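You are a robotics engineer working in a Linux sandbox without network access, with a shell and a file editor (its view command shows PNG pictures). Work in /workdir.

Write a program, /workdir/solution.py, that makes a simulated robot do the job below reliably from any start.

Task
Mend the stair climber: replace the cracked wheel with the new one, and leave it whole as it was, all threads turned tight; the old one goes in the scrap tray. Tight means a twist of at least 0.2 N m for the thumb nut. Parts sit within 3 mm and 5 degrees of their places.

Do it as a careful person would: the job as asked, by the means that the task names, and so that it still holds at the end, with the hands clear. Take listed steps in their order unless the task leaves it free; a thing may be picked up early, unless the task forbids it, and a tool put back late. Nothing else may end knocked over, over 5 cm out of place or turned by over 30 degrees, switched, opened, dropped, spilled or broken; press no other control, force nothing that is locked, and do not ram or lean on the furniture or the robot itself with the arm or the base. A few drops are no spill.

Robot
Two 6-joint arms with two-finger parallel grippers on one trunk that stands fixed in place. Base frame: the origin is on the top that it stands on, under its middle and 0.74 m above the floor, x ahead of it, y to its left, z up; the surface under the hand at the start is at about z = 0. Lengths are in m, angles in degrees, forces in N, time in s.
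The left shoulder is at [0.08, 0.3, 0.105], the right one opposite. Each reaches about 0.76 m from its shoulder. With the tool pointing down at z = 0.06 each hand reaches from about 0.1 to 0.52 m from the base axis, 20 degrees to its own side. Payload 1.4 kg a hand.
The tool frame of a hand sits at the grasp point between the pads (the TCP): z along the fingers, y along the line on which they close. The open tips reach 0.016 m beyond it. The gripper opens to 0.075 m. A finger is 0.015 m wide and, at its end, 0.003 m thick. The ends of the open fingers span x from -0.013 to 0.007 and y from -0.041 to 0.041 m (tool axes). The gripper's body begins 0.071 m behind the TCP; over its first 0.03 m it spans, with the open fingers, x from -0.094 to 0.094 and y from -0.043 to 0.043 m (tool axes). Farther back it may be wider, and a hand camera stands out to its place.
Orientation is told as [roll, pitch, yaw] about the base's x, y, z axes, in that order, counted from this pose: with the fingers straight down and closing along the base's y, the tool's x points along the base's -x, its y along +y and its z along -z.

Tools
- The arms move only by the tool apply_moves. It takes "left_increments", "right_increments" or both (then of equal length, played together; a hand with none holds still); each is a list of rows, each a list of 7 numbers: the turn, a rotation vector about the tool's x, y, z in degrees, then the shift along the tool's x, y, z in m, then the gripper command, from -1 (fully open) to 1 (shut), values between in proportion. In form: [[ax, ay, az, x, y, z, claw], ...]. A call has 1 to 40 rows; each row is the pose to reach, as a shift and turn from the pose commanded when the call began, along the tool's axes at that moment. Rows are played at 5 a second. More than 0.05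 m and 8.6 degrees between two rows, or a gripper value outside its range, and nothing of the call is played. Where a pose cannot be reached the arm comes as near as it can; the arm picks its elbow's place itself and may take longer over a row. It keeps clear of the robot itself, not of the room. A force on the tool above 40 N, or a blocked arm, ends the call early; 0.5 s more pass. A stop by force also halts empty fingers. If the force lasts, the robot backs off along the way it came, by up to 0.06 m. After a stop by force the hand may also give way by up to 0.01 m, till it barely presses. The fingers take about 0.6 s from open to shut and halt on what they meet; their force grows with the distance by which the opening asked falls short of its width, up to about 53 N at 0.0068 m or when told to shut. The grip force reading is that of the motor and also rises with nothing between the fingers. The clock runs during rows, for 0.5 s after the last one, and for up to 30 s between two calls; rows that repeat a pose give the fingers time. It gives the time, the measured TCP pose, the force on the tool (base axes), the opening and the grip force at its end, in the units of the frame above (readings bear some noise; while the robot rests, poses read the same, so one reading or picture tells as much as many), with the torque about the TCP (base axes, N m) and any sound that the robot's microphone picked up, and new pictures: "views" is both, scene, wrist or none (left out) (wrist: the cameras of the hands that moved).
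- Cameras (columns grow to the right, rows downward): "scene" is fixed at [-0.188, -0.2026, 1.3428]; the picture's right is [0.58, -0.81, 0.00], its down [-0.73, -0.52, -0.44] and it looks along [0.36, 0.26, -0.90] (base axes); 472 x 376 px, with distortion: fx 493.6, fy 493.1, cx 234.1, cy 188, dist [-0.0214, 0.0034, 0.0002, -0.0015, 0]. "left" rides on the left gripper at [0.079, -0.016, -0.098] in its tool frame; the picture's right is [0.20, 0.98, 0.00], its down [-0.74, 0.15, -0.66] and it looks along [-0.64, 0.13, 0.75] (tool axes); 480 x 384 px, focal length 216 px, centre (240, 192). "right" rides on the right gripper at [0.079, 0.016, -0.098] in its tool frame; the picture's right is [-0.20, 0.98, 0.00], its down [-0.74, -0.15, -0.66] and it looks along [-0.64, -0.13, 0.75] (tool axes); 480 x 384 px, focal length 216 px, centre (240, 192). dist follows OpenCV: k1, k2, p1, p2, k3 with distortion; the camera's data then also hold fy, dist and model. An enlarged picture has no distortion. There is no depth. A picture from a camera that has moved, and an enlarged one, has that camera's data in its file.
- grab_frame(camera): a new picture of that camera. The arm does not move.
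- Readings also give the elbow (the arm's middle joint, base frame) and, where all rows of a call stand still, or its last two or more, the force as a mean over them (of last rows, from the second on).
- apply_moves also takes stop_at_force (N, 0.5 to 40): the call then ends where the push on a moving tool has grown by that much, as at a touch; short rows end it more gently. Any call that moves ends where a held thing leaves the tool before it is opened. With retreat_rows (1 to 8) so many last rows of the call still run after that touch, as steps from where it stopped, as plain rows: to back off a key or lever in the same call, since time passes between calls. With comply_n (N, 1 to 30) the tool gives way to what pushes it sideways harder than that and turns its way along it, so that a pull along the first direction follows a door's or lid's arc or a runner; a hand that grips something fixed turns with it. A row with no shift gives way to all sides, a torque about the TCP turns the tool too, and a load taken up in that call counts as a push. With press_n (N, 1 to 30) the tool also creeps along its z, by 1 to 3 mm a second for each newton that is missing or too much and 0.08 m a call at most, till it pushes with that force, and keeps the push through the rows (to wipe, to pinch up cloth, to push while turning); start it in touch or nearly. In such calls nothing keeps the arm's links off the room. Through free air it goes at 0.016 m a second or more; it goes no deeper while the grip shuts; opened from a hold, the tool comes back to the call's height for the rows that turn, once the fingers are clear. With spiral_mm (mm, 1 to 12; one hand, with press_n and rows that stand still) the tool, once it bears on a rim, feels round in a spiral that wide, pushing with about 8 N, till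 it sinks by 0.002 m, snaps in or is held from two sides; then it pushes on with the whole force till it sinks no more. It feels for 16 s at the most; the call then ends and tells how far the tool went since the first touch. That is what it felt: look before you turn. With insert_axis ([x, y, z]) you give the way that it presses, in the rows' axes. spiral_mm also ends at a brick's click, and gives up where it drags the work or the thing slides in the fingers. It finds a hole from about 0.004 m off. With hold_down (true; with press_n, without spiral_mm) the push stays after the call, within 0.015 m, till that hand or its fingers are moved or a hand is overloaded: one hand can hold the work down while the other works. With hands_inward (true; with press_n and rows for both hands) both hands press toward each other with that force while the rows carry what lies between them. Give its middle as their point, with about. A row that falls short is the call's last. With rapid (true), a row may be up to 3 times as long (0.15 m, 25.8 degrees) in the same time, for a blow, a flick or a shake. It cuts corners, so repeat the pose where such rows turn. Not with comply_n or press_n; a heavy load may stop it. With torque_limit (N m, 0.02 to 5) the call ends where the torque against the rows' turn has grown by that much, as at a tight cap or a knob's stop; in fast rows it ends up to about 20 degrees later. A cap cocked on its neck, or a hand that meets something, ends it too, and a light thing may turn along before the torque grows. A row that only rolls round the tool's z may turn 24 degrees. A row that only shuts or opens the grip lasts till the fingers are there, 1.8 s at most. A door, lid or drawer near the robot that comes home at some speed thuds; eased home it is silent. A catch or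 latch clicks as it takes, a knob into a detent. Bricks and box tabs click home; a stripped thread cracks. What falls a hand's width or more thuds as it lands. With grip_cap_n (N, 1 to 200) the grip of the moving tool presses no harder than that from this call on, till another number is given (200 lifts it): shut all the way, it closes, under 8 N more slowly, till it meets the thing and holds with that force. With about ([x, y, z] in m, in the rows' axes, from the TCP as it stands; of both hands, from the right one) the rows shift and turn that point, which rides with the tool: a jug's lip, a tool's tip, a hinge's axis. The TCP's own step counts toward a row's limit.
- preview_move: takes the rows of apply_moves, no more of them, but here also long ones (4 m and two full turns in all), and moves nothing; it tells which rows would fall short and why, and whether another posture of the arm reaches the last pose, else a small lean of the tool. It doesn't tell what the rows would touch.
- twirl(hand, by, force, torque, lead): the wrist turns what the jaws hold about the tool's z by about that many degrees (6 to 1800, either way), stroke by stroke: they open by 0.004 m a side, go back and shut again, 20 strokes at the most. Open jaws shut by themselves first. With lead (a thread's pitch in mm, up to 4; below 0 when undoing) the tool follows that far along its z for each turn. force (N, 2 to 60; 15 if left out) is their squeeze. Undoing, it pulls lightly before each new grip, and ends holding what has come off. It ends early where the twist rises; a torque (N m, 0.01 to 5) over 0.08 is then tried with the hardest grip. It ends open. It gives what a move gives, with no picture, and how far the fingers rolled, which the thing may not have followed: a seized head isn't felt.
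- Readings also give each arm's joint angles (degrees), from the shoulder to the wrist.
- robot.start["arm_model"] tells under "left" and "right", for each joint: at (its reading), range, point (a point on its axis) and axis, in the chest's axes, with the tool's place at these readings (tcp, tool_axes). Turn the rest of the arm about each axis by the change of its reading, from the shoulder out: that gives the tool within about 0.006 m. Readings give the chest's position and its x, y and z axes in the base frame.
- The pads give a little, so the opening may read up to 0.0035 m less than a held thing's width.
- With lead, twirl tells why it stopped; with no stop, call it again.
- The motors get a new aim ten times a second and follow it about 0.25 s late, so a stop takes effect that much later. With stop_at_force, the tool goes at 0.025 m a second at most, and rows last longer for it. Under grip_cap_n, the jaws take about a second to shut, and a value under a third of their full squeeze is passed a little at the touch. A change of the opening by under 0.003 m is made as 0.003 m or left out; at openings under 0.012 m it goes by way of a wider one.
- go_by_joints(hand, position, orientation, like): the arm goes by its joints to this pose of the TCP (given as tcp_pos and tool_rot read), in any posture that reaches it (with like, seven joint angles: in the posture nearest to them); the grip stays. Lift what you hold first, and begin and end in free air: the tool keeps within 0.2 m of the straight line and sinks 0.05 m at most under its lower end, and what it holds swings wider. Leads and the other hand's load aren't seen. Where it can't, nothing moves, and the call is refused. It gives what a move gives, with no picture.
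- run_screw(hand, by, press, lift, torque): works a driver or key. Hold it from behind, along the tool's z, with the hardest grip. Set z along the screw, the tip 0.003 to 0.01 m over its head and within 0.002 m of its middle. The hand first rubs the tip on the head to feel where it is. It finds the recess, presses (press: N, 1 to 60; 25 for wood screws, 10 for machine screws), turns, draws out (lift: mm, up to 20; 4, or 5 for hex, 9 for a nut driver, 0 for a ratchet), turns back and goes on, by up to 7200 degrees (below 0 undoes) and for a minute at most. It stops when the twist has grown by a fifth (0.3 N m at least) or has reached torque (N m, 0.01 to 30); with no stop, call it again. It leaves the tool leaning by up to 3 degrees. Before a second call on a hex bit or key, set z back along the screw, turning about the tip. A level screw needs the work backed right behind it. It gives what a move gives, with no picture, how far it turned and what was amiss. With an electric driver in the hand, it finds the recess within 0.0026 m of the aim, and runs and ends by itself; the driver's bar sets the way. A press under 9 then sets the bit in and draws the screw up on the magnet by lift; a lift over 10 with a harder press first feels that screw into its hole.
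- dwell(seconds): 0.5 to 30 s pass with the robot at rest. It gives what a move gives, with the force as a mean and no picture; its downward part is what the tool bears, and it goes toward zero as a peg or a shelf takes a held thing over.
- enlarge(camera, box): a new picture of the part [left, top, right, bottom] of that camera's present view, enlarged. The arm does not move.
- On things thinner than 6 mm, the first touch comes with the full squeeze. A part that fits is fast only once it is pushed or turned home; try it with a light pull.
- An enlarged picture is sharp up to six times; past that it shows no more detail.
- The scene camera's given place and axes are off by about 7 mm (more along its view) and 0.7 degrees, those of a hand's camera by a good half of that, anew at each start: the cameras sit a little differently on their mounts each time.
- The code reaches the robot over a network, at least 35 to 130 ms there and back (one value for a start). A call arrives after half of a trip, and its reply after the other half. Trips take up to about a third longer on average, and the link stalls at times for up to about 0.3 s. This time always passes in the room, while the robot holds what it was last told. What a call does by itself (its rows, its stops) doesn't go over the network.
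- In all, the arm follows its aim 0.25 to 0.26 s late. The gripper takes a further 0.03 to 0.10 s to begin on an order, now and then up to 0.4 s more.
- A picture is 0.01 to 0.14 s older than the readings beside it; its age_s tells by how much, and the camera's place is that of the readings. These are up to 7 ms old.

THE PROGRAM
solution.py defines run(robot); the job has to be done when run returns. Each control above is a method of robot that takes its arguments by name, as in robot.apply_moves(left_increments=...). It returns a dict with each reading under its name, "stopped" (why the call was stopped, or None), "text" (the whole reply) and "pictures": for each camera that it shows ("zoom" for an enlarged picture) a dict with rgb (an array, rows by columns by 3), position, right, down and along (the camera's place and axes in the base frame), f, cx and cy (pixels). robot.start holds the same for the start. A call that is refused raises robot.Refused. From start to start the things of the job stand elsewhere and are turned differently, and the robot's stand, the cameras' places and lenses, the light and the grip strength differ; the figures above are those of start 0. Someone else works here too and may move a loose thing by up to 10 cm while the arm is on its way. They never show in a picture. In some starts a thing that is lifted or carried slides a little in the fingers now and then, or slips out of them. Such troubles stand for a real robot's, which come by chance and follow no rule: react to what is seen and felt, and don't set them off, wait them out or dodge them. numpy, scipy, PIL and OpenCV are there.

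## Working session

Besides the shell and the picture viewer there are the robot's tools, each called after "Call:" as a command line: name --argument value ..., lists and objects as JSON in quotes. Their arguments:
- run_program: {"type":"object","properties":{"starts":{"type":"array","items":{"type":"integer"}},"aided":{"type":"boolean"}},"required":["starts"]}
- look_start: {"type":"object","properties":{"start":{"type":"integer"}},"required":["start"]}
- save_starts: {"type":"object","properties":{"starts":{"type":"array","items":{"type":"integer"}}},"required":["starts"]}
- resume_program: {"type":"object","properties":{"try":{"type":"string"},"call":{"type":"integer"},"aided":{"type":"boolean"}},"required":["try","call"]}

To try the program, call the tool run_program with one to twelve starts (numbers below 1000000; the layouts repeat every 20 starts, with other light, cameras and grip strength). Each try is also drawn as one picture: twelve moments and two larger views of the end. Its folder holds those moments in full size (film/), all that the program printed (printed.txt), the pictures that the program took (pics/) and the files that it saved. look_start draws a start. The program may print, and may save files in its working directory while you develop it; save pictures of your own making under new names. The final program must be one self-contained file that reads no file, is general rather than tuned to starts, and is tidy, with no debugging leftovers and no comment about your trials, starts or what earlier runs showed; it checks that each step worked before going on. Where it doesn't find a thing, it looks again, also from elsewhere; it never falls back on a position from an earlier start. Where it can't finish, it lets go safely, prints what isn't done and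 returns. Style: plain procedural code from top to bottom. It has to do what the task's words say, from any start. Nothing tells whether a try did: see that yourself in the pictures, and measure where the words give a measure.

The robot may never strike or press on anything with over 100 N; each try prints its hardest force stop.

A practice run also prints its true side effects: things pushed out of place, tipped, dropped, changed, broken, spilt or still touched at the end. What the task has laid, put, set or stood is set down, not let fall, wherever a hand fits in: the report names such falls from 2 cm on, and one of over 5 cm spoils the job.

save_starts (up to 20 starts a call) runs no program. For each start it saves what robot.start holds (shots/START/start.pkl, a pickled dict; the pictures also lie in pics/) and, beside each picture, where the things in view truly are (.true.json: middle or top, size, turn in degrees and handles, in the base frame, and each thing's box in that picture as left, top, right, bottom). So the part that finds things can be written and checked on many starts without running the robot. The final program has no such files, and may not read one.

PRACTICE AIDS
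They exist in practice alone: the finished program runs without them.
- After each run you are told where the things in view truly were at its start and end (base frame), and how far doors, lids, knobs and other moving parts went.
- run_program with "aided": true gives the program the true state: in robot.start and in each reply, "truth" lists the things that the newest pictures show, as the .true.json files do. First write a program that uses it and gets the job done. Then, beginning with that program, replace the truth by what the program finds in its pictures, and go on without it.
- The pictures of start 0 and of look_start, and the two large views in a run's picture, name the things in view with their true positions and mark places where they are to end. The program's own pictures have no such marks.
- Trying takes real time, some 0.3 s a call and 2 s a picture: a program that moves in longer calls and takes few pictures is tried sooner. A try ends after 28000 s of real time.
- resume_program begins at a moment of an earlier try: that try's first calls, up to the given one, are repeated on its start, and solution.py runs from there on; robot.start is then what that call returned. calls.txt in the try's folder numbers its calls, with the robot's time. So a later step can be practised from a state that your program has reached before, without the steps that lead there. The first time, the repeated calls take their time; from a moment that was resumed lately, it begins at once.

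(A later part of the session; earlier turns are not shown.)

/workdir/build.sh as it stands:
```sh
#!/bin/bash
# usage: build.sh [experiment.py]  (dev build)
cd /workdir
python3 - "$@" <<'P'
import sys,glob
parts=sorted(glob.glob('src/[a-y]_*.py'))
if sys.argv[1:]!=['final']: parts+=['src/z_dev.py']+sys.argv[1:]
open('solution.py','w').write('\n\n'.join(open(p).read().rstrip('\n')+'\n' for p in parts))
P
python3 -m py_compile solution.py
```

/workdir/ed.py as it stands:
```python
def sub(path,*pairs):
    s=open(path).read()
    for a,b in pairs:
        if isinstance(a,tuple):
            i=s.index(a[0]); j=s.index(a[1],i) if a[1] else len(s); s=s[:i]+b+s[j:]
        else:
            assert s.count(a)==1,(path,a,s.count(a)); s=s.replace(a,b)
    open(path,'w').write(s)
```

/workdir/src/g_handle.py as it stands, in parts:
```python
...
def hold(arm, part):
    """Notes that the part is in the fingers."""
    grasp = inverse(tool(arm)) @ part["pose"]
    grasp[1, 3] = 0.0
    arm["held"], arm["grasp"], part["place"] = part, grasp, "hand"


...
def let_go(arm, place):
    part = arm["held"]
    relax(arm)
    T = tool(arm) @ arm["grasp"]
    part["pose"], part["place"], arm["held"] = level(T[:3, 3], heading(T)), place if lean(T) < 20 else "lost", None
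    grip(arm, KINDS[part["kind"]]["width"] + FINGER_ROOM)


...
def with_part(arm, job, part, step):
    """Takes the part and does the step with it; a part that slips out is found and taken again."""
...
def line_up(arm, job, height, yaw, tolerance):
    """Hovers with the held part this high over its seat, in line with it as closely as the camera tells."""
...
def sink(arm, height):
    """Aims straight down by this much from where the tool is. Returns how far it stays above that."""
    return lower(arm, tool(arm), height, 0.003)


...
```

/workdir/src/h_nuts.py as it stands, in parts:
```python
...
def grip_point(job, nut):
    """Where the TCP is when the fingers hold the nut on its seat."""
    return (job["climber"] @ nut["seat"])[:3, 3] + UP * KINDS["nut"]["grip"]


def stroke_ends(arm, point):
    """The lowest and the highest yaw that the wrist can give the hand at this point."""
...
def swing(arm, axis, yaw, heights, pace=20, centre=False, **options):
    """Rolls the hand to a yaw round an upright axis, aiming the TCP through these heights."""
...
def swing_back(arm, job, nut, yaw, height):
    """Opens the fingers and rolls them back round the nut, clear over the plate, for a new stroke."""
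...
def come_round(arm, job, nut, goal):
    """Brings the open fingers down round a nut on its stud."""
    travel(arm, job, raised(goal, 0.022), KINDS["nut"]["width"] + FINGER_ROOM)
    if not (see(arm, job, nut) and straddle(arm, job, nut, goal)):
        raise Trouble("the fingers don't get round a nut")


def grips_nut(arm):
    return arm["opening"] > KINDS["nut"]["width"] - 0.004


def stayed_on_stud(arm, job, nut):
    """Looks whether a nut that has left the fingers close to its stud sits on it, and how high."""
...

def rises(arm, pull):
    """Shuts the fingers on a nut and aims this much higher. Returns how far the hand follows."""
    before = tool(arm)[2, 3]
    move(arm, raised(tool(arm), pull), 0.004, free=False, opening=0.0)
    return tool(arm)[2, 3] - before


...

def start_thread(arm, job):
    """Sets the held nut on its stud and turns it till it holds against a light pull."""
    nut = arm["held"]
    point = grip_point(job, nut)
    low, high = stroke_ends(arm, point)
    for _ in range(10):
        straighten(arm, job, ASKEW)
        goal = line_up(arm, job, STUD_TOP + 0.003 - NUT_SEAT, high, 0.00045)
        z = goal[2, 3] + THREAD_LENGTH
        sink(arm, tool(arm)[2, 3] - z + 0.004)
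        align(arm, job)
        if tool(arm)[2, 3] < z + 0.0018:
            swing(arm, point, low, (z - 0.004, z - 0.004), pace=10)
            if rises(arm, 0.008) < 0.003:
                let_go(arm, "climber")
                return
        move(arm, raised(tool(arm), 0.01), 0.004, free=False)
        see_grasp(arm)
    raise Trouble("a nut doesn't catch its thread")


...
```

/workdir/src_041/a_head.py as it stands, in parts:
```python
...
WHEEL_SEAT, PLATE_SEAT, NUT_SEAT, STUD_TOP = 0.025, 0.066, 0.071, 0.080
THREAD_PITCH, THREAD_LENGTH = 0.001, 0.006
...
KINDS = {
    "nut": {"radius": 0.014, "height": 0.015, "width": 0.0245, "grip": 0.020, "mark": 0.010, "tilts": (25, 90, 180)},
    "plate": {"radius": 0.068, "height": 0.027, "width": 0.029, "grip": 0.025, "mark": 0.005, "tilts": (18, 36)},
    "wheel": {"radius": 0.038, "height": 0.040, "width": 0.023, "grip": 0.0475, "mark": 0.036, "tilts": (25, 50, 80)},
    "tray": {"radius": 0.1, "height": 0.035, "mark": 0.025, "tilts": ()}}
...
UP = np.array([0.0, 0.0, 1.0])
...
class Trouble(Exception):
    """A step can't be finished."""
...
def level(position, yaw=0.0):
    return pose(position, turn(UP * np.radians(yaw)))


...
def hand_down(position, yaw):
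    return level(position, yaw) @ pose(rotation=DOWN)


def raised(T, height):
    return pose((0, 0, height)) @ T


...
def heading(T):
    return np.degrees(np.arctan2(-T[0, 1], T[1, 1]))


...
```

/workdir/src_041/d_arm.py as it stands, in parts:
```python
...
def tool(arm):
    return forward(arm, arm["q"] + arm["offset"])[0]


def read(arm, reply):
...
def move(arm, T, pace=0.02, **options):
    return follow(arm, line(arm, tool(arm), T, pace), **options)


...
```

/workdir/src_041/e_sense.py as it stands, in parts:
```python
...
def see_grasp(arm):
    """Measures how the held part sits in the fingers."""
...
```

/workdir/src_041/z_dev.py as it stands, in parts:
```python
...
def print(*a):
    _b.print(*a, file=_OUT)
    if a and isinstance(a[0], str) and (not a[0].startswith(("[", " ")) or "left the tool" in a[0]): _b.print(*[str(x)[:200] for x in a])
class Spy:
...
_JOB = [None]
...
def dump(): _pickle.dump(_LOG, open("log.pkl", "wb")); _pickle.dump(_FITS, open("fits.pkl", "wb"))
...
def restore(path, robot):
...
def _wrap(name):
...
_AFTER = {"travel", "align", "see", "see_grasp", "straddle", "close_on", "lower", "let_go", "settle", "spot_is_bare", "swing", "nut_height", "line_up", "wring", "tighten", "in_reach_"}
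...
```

```bash
cd /workdir && grep "^ R\|stopped\|Stopped" runs/049_start202/log.txt | cut -c1-200
```

```text
 R on   (20, 7, 6) [([0.308, -0.137, 0.084], -162.0, 0)] z 97.4 yaw 69.8 w 24.3 Fz 8.8 Mz -0.1
 R in [([0.308, -0.137, 0.084], 179.0, 0)] z 97.0 yaw 50.3 w 24.3 Fz 1.0 Mz 0.07
 R pull [([0.308, -0.137, 0.084], 178.0, 0)] z 98.0 yaw 49.9 w 24.3 Fz -7.3 Mz 0.03
 R turn [([0.308, -0.137, 0.084], -177.0, 0)] z 98.4 yaw 55.0 w 24.3 Fz -3.9 Mz -0.09
 R turn [([0.308, -0.137, 0.084], -171.0, 0)] z 98.2 yaw 61.0 w 24.3 Fz -2.8 Mz -0.1
 R turn [([0.308, -0.137, 0.086], -164.0, 0)] z 100.2 yaw 67.3 w 24.3 Fz 1.3 Mz -0.04
 R turn [([0.31, -0.137, 0.088], -158.0, 1)] z 102.1 yaw 73.4 w 24.3 Fz 0.6 Mz -0.04
 R turn [([0.311, -0.139, 0.088], -152.0, 0)] z 102.0 yaw 79.4 w 24.3 Fz 0.5 Mz -0.03
 R turn [([0.311, -0.138, 0.088], -146.0, 0)] z 101.1 yaw 85.3 w 24.3 Fz 1.5 Mz -0.03
 R test [([0.311, -0.138, 0.099], -146.0, 0)] z 112.1 yaw 85.3 w 24.3 Fz -3.0 Mz 0.01
 R grasp [-0.73  0.02 19.74]
 R on   (8, 7, 6) [([0.308, -0.137, 0.084], -161.0, 0)] z 97.2 yaw 70.0 w 24.3 Fz 9.7 Mz 0.0
 R in [([0.308, -0.137, 0.084], -168.0, 0)] z 97.4 yaw 62.5 w 24.3 Fz 6.5 Mz 0.06
 R pull [([0.308, -0.137, 0.084], -168.0, 0)] z 98.5 yaw 62.5 w 24.3 Fz -10.4 Mz -0.06
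 R turn [([0.308, -0.137, 0.084], -163.0, 0)] z 98.5 yaw 67.1 w 24.3 Fz -9.0 Mz -0.04
 R turn [([0.308, -0.137, 0.088], -157.0, 0)] z 101.4 yaw 73.7 w 24.3 Fz 0.1 Mz -0.03
 R turn [([0.308, -0.138, 0.087], -151.0, 0)] z 100.9 yaw 79.6 w 24.3 Fz 1.6 Mz -0.03
 R turn [([0.308, -0.137, 0.088], -145.0, 0)] z 101.9 yaw 85.7 w 24.3 Fz 1.2 Mz -0.04
 R test [([0.306, -0.138, 0.096], -145.0, 1)] z 110.1 yaw 85.6 w 24.3 Fz -3.3 Mz -0.02
 R grasp [-0.69 -0.06 19.92]
 R on   (20, 3, 6) [([0.308, -0.137, 0.084], -160.0, 0)] z 97.1 yaw 69.7 w 24.2 Fz 9.1 Mz 0.06
 R in [([0.308, -0.137, 0.084], -179.0, 0)] z 96.9 yaw 50.8 w 24.2 Fz 2.5 Mz 0.05
 R pull [([0.308, -0.137, 0.084], -179.0, 0)] z 97.7 yaw 50.8 w 24.2 Fz -5.0 Mz -0.05
 R turn [([0.308, -0.137, 0.084], -174.0, 0)] z 97.6 yaw 55.6 w 24.2 Fz 0.2 Mz -0.06
 R turn [([0.308, -0.137, 0.084], -168.0, 0)] z 97.6 yaw 61.4 w 24.2 Fz 0.8 Mz -0.05
 R turn [([0.308, -0.137, 0.084], -162.0, 0)] z 97.7 yaw 67.7 w 24.2 Fz 1.4 Mz -0.06
 R turn [([0.308, -0.137, 0.085], -156.0, 0)] z 97.8 yaw 73.7 w 24.2 Fz 1.7 Mz -0.02
 R turn [([0.308, -0.137, 0.085], -150.0, 0)] z 97.8 yaw 79.9 w 24.2 Fz 2.3 Mz 0.0
 R turn [([0.308, -0.137, 0.085], -143.0, 1)] z 97.9 yaw 86.0 w 24.2 Fz 0.7 Mz -0.04
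 R test [([0.306, -0.139, 0.093], -143.0, 1)] z 106.8 yaw 86.0 w 24.2 Fz -1.9 Mz 0.01
 R grasp [-0.6  -0.02 19.76]
 R on   (60, 7, 20) [([0.308, -0.137, 0.084], -159.0, 0)] z 97.1 yaw 70.0 w 24.2 Fz 9.3 Mz -0.02
 R in [([0.308, -0.137, 0.084], 142.0, 0)] z 97.1 yaw 10.7 w 24.2 Fz 3.7 Mz 0.05
 R pull [([0.308, -0.137, 0.084], 142.0, 0)] z 97.9 yaw 10.5 w 24.2 Fz -11.4 Mz 0.04
 R turn [([0.315, -0.138, 0.092], -125.0, 1)] z 105.2 yaw 104.2 w 24.2 Fz -0.2 Mz -0.02
 R test [([0.314, -0.139, 0.102], -124.0, 0)] z 115.2 yaw 104.4 w 24.2 Fz -1.7 Mz 0.0
 R grasp [-0.61 -0.17 20.01]
 R on   (8, 7, 20) [([0.308, -0.137, 0.084], -158.0, 0)] z 96.8 yaw 70.0 w 24.2 Fz 8.9 Mz 0.0
 R in [([0.308, -0.137, 0.084], -166.0, 0)] z 96.9 yaw 62.6 w 24.2 Fz 8.1 Mz 0.08
 R pull [([0.308, -0.137, 0.084], -166.0, 0)] z 98.3 yaw 62.5 w 24.2 Fz -9.4 Mz 0.03
 R turn [([0.308, -0.137, 0.084], -157.0, 0)] z 98.2 yaw 100.0 w 24.0 Fz -1.1 Mz -0.76
 R test [([0.306, -0.139, 0.093], -157.0, 1)] z 106.2 yaw 99.8 w 24.0 Fz -2.7 Mz -0.03
 R grasp [ 5.11 -0.21 20.21]
 R on   (60, 4, 20) [([0.308, -0.137, 0.084], 173.0, 0)] z 97.1 yaw 70.1 w 24.0 Fz 7.4 Mz 0.04
 R in [([0.308, -0.137, 0.084], 114.0, 0)] z 97.0 yaw 10.6 w 24.0 Fz 5.2 Mz 0.08
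 R pull [([0.308, -0.137, 0.084], 114.0, 0)] z 97.5 yaw 10.5 w 24.0 Fz -5.5 Mz 0.03
 R turn [([0.308, -0.137, 0.085], -153.0, 1)] z 98.7 yaw 104.1 w 24.0 Fz 1.3 Mz -0.05
 R test [([0.307, -0.138, 0.093], -153.0, 2)] z 106.4 yaw 104.4 w 24.0 Fz -2.4 Mz 0.05
 R grasp [ 5.2  -0.15 20.04]
 R on   (60, 7, 6) [([0.308, -0.137, 0.084], 173.0, 0)] z 96.9 yaw 69.7 w 24.0 Fz 7.3 Mz -0.01
 R in [([0.308, -0.137, 0.084], 114.0, 0)] z 96.9 yaw 10.7 w 24.0 Fz 1.7 Mz 0.06
 R pull [([0.308, -0.137, 0.084], 114.0, 0)] z 97.5 yaw 10.8 w 24.0 Fz -8.9 Mz -0.04
 R turn [([0.311, -0.14, 0.089], -152.0, 1)] z 102.9 yaw 104.7 w 24.0 Fz 0.7 Mz -0.05
 R test [([0.31, -0.141, 0.099], -152.0, 1)] z 112.9 yaw 104.8 w 24.0 Fz -2.1 Mz 0.03
 R grasp [ 5.05 -0.15 19.92]
 R on   (20, 7, 20) [([0.308, -0.137, 0.084], 173.0, 0)] z 96.9 yaw 70.1 w 24.0 Fz 8.1 Mz -0.02
 R in [([0.308, -0.137, 0.084], 154.0, 0)] z 96.7 yaw 50.6 w 24.0 Fz 2.0 Mz 0.05
 R pull [([0.308, -0.137, 0.084], 154.0, 0)] z 97.8 yaw 50.8 w 24.0 Fz -7.8 Mz 0.06
 R turn [([0.31, -0.139, 0.089], -153.0, 1)] z 101.9 yaw 104.5 w 24.0 Fz 0.7 Mz -0.08
 R test [([0.308, -0.141, 0.096], -152.0, 1)] z 109.2 yaw 104.8 w 24.0 Fz -2.5 Mz 0.04
 R grasp [ 5.09 -0.1  19.87]
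 R on   (120, 7, 20) [([0.308, -0.137, 0.084], 173.0, 0)] z 96.6 yaw 69.6 w 24.0 Fz 9.5 Mz -0.02
 R in [([0.308, -0.137, 0.084], 55.0, 0)] z 95.8 yaw -48.4 w 24.0 Fz 3.0 Mz 0.04
 R pull [([0.308, -0.137, 0.084], 54.0, 0)] z 96.6 yaw -48.9 w 24.0 Fz -11.2 Mz -0.06
 R turn [([0.314, -0.138, 0.089], -152.0, 1)] z 101.7 yaw 104.4 w 24.0 Fz 0.0 Mz -0.06
 R test [([0.312, -0.139, 0.098], -152.0, 1)] z 110.3 yaw 104.6 w 24.0 Fz -2.4 Mz 0.03
 R grasp [ 5.08 -0.04 19.65]
```

```bash
cd /workdir && python3 - <<'P'
from ed import sub
sub('src/h_nuts.py',
(('def rises(arm, pull):','def start_thread'),'''def comes_off(arm):
    """Shuts the fingers on a nut and pulls lightly. True if the hand rises, as no thread holds it back."""
    before = tool(arm)[2, 3]
    for _ in range(2):
        move(arm, raised(tool(arm), 0.008), 0.004, free=False, opening=0.0)
    return tool(arm)[2, 3] - before > 0.0045


def undo(arm, job, nut):
    """Unscrews a nut, pulling lightly, till it comes away in the fingers."""
    point, height, last_turn = grip_point(job, nut), nut["rise"], THREAD_LENGTH - THREAD_PITCH / 2
    low, high = stroke_ends(arm, point)
    come_round(arm, job, nut, hand_down(point + UP * height, low))
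    nut["seated"] = False
    for _ in range(24):
        z, before = point[2] + height, tool(arm)[2, 3]
        # A nut that has barely caught its thread binds if it is turned back without a pull.
        free = height > last_turn and comes_off(arm)
        if not free:
            swing(arm, point, high, [z + 0.009] if height > last_turn else (z, z + 0.006), opening=0.0)
            height = min(height + THREAD_PITCH * (high - low) / 360, THREAD_LENGTH)
            free = grips_nut(arm) and (height > last_turn or tool(arm)[2, 3] > before + 0.003) and comes_off(arm)
        if not grips_nut(arm):
            raise Slipped
        if free:
            nut["pose"] = level(tool(arm)[:3, 3] - UP * KINDS["nut"]["grip"], heading(tool(arm)) + 15)
            hold(arm, nut)
            see_grasp(arm)
            return
        swing_back(arm, job, nut, low, height)
    raise Trouble("a nut doesn't come off")


'''),
('''            if rises(arm, 0.008) < 0.003:
''','''            if not comes_off(arm):
'''))
P
cat > exp/x.py <<'P'
_wrap("comes_off"); _AFTER.add("comes_off")
def run(robot):
    robot = Spy(robot)
    st = restore("/workdir/runs/042_start202/ck_107.pkl", robot)
    job, arm = st["job"], st["arm"]; _JOB[0] = job
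    for p in job["parts"]: p["rise"] = 0.0
    nut = job["nuts"][2]; nut["seated"] = False
    read(arm, robot.start); arm["aim"] = arm["q"]; arm["claw"] = 1.0
    point = grip_point(job, nut); low, high = stroke_ends(arm, point)
    try:
        nut["place"] = "lost"; stayed_on_stud(arm, job, nut); nut["place"] = "climber"
        for angle in (4, 6, 8, 8, 11, 14, 30, 120, 200, 225, 0):
            with_part(arm, job, nut, lambda: see_grasp(arm))
            print("R grasp", arm["grasp"][:3, 3] * 1000, "next", angle)
            y0 = high if angle > 100 else 70
            goal = line_up(arm, job, STUD_TOP + 0.003 - NUT_SEAT, y0, 0.0006)
            z = goal[2, 3] + THREAD_LENGTH
            sink(arm, tool(arm)[2, 3] - z + 0.004)
            if angle: swing(arm, point, y0 - angle, (z - 0.004, z - 0.004), pace=10)
            let_go(arm, "lost"); stayed_on_stud(arm, job, nut); nut["place"] = "climber"
    except (Trouble, Slipped) as t: print("Stopped:", repr(t))
    finally: dump()
P
./build.sh exp/x.py
```

```text
(no output)
```

Call:
resume_program --try "041_start202" --call 145 --aided true

```text
start 202: the program ran to its end; ended at 909 s after 371 calls; force stops 0; side effects: none; picture: runs/050_start202/film.png
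truly, at the start (base frame, m): wheel middle [0.256, -0.244, 0.02], turned -130.0 degrees; wheel middle [0.389, -0.09, 0.045], turned -90.0 degrees; wheel middle [0.308, -0.043, 0.045], turned -90.0 degrees; star plate middle [0.348, -0.09, 0.08], turned -90.0 degrees; thumb nut middle [0.389, -0.09, 0.078], turned -90.0 degrees; thumb nut middle [0.308, -0.043, 0.078], turned -90.0 degrees; thumb nut middle [0.308, -0.137, 0.078], turned -90.0 degrees; cracked wheel middle [0.308, -0.137, 0.045], turned -90.0 degrees; scrap tray top [0.33, -0.425, 0.004], turned -90.0 degrees; scrap tray middle [0.33, -0.425, 0.018], turned -90.0 degrees; stock carton middle [0.475, 0.475, 0.025], turned -91.0 degrees; stock carton middle [0.285, 0.475, 0.025], turned -89.0 degrees; leaflet middle [0.611, -0.163, 0.133], turned -94.0 degrees; stock carton middle [0.665, 0.475, 0.025], turned -89.0 degrees; stock carton middle [0.475, -0.655, 0.025], turned -89.0 degrees; stock carton middle [0.285, -0.655, 0.025], turned -91.0 degrees
truly, at the end (base frame, m): wheel middle [0.256, -0.244, 0.02], turned -130.0 degrees; wheel middle [0.389, -0.09, 0.045], turned -90.0 degrees; wheel middle [0.308, -0.043, 0.045], turned -90.0 degrees; star plate middle [0.348, -0.09, 0.08], turned -90.0 degrees; thumb nut middle [0.212, 0.023, 0.008], turned -70.0 degrees; thumb nut middle [0.376, -0.266, 0.008], turned -113.0 degrees; thumb nut middle [0.308, -0.137, 0.084], turned -123.0 degrees; cracked wheel middle [0.308, -0.137, 0.045], turned -90.0 degrees; scrap tray top [0.33, -0.425, 0.004], turned -90.0 degrees; stock carton middle [0.475, 0.475, 0.025], turned -91.0 degrees; stock carton middle [0.285, 0.475, 0.025], turned -89.0 degrees; leaflet middle [0.611, -0.163, 0.133], turned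 -94.0 degrees; scrap tray middle [0.33, -0.425, 0.018], turned -90.0 degrees; stock carton middle [0.665, 0.475, 0.025], turned -89.0 degrees
R grasp [ 0.05  0.19 20.46] next 4
R grasp [-0.26  0.2  19.37] next 6
R grasp [ 1.69  0.22 18.84] next 8
R grasp [ 2.11  0.16 19.01] next 8
R grasp [ 3.47  0.2  19.81] next 11
R grasp [ 1.9   0.16 19.04] next 14
R grasp [ 0.12  0.03 18.9 ] next 30
R grasp [ 0.47  0.12 18.2 ] next 120
R grasp [ 0.3   0.11 18.74] next 200
R grasp [ 0.87  0.13 19.38] next 225
R grasp [ 0.03  0.08 20.17] next 0
```

```bash
cd /workdir && grep "^R\|comes_off\|swing\|nut_height\|stopped\|Stopped" runs/050_start202/log.txt | cut -c1-190
```

```text
[111 t8]   nut_height nut 5.76 | tcp [ 312.47 -136.69  117.52] yaw 51.4 lean 0.3 w 42.1 F [0.5, 2.0, 1.7] Mz 0.07 
[120 t26]   comes_off  True | tcp [ 311.46 -139.54  114.16] yaw -83.7 lean 0.8 w 24.3 F [0.7, -0.1, -2.1] Mz 0.02 
R grasp [ 0.05  0.19 20.46] next 4
[133 t60]   swing   | tcp [ 312.47 -139.68   97.71] yaw 66.5 lean 0.5 w 24.3 F [2.1, 3.1, 6.9] Mz 0.1 TRUE [('thumb nut', (0.308, -0.137, 0.084), -165.0, 0)]
[139 t67]   nut_height nut 5.84 | tcp [ 310.7  -137.64  116.14] yaw 66.6 lean 0.5 w 42.2 F [2.2, 1.4, 1.0] Mz -0.04 
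[147 t83]   comes_off  True | tcp [ 308.89 -140.14  108.21] yaw -83.3 lean 1.0 w 24.3 F [-0.8, -0.1, -2.0] Mz 0.0 
R grasp [-0.26  0.2  19.37] next 6
[166 t128]   swing   | tcp [ 312.14 -139.85   96.05] yaw 64.7 lean 0.5 w 24.3 F [1.0, 1.4, 9.1] Mz 0.08 TRUE [('thumb nut', (0.308, -0.137, 0.084), -16.0, 0)]
[172 t136]   nut_height nut 5.81 | tcp [ 310.71 -137.99  114.55] yaw 64.9 lean 0.2 w 42.2 F [0.8, 0.7, 2.0] Mz 0.0 
[180 t153]   comes_off  False | tcp [ 311.39 -139.54   97.05] yaw -83.7 lean 0.4 w 24.3 F [-1.4, -0.8, -12.5] Mz 0.03 
[181 t158]   swing   | tcp [ 313.82 -139.18  107.79] yaw 147.6 lean 0.5 w 24.8 F [2.3, 1.7, 1.2] Mz -0.01 TRUE [('thumb nut', (0.307, -0.14, 0.095), -152.0, 3)]
[183 t163]   comes_off  True | tcp [ 311.41 -141.71  120.17] yaw 147.9 lean 1.0 w 24.8 F [-1.8, -1.1, -1.7] Mz 0.01 
R grasp [ 1.69  0.22 18.84] next 8
[193 t181]   swing   | tcp [ 312.52 -138.98   96.19] yaw 62.3 lean 0.6 w 24.6 F [-4.0, -0.4, 0.6] Mz 0.05 TRUE [('thumb nut', (0.308, -0.137, 0.084), 123.0, 0)]
[199 t188]   nut_height nut 5.89 | tcp [ 311.88 -136.36  119.09] yaw 62.5 lean 0.3 w 42.7 F [0.1, -0.1, 0.9] Mz -0.02 
[207 t205]   comes_off  False | tcp [ 311.67 -140.07   96.73] yaw -83.6 lean 0.2 w 24.6 F [-1.4, 0.3, -10.4] Mz 0.04 
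[208 t210]   swing   | tcp [ 312.18 -139.07  104.96] yaw 147.9 lean 0.6 w 24.3 F [2.4, 2.8, 0.0] Mz -0.05 TRUE [('thumb nut', (0.306, -0.141, 0.093), -15.0, 3)]
[210 t213]   comes_off  True | tcp [ 308.79 -140.55  118.65] yaw 148.5 lean 1.6 w 24.3 F [-1.2, -1.1, -1.6] Mz 0.05 
R grasp [ 2.11  0.16 19.01] next 8
[222 t240]   swing   | tcp [ 312.68 -138.43   96.18] yaw 62.4 lean 0.3 w 24.3 F [-3.2, -1.7, 1.7] Mz 0.09 TRUE [('thumb nut', (0.308, -0.137, 0.084), -101.0, 0)]
[228 t247]   nut_height nut 5.96 | tcp [ 312.16 -137.25  115.41] yaw 62.6 lean 0.4 w 42.2 F [0.4, -0.1, 0.9] Mz -0.02 
[236 t262]   comes_off  False | tcp [ 311.13 -140.54   97.76] yaw -83.5 lean 0.5 w 24.2 F [0.0, 0.7, -11.4] Mz 0.04 
[237 t266]   swing   | tcp [ 311.99 -139.9   106.23] yaw 147.7 lean 0.7 w 24.8 F [2.0, 1.9, 0.8] Mz -0.03 TRUE [('thumb nut', (0.307, -0.142, 0.093), 121.0, 3)]
[239 t270]   comes_off  True | tcp [ 307.88 -142.88  119.41] yaw 148.1 lean 1.6 w 24.6 F [-1.1, 0.0, -2.4] Mz 0.0 
R grasp [ 3.47  0.2  19.81] next 11
[260 t319]   swing   | tcp [ 313.45 -137.51   96.86] yaw 59.5 lean 0.7 w 24.6 F [-4.4, -1.5, 3.1] Mz 0.03 TRUE [('thumb nut', (0.308, -0.137, 0.084), 33.0, 0)]
[266 t328]   nut_height nut 5.79 | tcp [ 310.1  -137.07  114.15] yaw 59.7 lean 0.5 w 42.7 F [2.3, 2.1, 2.1] Mz -0.01 
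[274 t345]   comes_off  False | tcp [ 311.03 -138.64   97.02] yaw -83.3 lean 0.2 w 24.6 F [0.3, 0.8, -11.7] Mz -0.02 
[275 t351]   swing   | tcp [ 313.2  -139.24  104.84] yaw 147.9 lean 0.6 w 24.2 F [2.2, 2.0, 0.7] Mz -0.09 TRUE [('thumb nut', (0.307, -0.141, 0.092), -108.0, 4)]
[277 t355]   comes_off  True | tcp [ 307.9  -143.07  113.2 ] yaw 148.4 lean 2.0 w 24.2 F [0.1, -1.3, -1.8] Mz -0.01 
R grasp [ 1.9   0.16 19.04] next 14
[287 t378]   swing   | tcp [ 312.44 -138.55   96.16] yaw 56.1 lean 0.4 w 24.2 F [-3.6, -1.1, 1.2] Mz 0.05 TRUE [('thumb nut', (0.308, -0.137, 0.084), 160.0, 0)]
[293 t386]   nut_height nut 6.26 | tcp [ 311.91 -136.28  117.68] yaw 56.0 lean 0.2 w 42.1 F [1.2, 1.4, 1.6] Mz -0.05 
[302 t406]   comes_off  False | tcp [ 311.37 -139.57   97.01] yaw -84.0 lean 0.4 w 24.6 F [0.7, -0.2, -10.8] Mz 0.01 
[303 t410]   swing   | tcp [ 311.81 -138.31  107.12] yaw 147.5 lean 0.5 w 24.6 F [2.8, 1.6, 1.5] Mz -0.07 TRUE [('thumb nut', (0.304, -0.139, 0.094), 32.0, 1)]
[305 t415]   comes_off  True | tcp [ 309.23 -139.52  118.7 ] yaw 147.8 lean 0.5 w 24.6 F [-1.2, -1.5, -2.9] Mz 0.04 
R grasp [ 0.12  0.03 18.9 ] next 30
[324 t462]   swing   | tcp [ 311.5  -141.24   96.4 ] yaw 40.3 lean 0.3 w 24.5 F [-3.4, -2.4, 0.8] Mz 0.07 TRUE [('thumb nut', (0.308, -0.137, 0.084), -75.0, 0)]
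[330 t472]   nut_height nut 5.62 | tcp [ 313.01 -137.85  115.19] yaw 40.5 lean 0.4 w 42.6 F [0.3, 0.3, 1.7] Mz -0.03 
[339 t491]   comes_off  False | tcp [ 310.96 -139.24   96.02] yaw -83.2 lean 0.6 w 24.3 F [-1.7, 0.1, -10.7] Mz -0.04 
[340 t500]   swing   | tcp [ 313.24 -139.84  105.66] yaw 147.4 lean 0.9 w 24.3 F [2.0, 2.3, 1.0] Mz 0.01 TRUE [('thumb nut', (0.306, -0.141, 0.094), 157.0, 3)]
[342 t507]   comes_off  True | tcp [ 309.35 -142.41  116.44] yaw 147.8 lean 1.5 w 24.3 F [-1.0, -1.7, -1.4] Mz -0.01 
R grasp [ 0.47  0.12 18.2 ] next 120
[370 t596]   swing   | tcp [ 312.67 -143.07   94.6 ] yaw 29.5 lean 0.4 w 24.2 F [-2.0, -3.3, 1.2] Mz 0.09 TRUE [('thumb nut', (0.308, -0.137, 0.084), 40.0, 0)]
[376 t604]   nut_height nut 5.26 | tcp [ 314.06 -135.13  118.66] yaw 29.3 lean 0.6 w 42.2 F [2.2, 0.7, 1.1] Mz 0.03 
[384 t625]   swing   | tcp [ 313.32 -139.6   102.46] yaw 147.6 lean 0.0 w 24.6 F [2.7, 2.3, 0.5] Mz -0.05 TRUE [('thumb nut', (0.305, -0.14, 0.09), -88.0, 1)]
[386 t633]   comes_off  True | tcp [ 311.54 -140.63  118.05] yaw 148.0 lean 0.8 w 24.6 F [-1.9, -2.0, -2.5] Mz -0.02 
R grasp [ 0.3   0.11 18.74] next 200
[401 t669]   swing   | tcp [ 309.53 -142.97   94.88] yaw -50.3 lean 0.8 w 24.5 F [2.9, -0.6, 2.3] Mz 0.06 TRUE [('thumb nut', (0.308, -0.137, 0.084), 76.0, 0)]
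[407 t680]   nut_height nut 5.34 | tcp [ 315.11 -135.29  117.52] yaw -50.3 lean 0.4 w 42.6 F [-0.2, 1.1, 0.8] Mz 0.0 
[414 t697]   swing   | tcp [ 314.8  -136.82  103.44] yaw 147.7 lean 1.2 w 24.2 F [1.3, 1.5, 0.8] Mz -0.02 TRUE [('thumb nut', (0.307, -0.137, 0.09), -52.0, 1)]
[416 t703]   comes_off  True | tcp [ 311.2  -139.11  115.53] yaw 148.3 lean 0.1 w 24.2 F [-0.7, -0.9, -2.2] Mz 0.03 
R grasp [ 0.87  0.13 19.38] next 225
[433 t763]   swing   | tcp [ 308.11 -142.31   95.07] yaw -75.6 lean 0.5 w 24.2 F [1.7, 1.0, 3.6] Mz 0.04 TRUE [('thumb nut', (0.308, -0.137, 0.084), 86.0, 0)]
[439 t770]   nut_height nut 5.28 | tcp [ 315.78 -137.39  115.77] yaw -75.9 lean 0.2 w 42.1 F [0.3, 0.7, 1.5] Mz 0.0 
[446 t790]   swing   | tcp [ 316.13 -135.7   103.09] yaw 147.5 lean 0.7 w 24.3 F [1.4, 2.5, -0.4] Mz -0.07 TRUE [('thumb nut', (0.308, -0.135, 0.089), -45.0, 0)]
[448 t797]   comes_off  True | tcp [ 313.83 -136.02  117.48] yaw 147.9 lean 0.2 w 24.3 F [-1.2, -1.2, -1.2] Mz 0.05 
R grasp [ 0.03  0.08 20.17] next 0
[478 t889]   nut_height nut 5.84 | tcp [ 310.77 -139.6   111.26] yaw 69.8 lean 1.2 w 42.2 F [0.4, 1.2, 1.1] Mz -0.06 
```

```bash
cd /workdir && ./build.sh final && rm -rf src_051 && cp -r src src_051 && awk 'length>120' solution.py
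```

```text
(no output)
```

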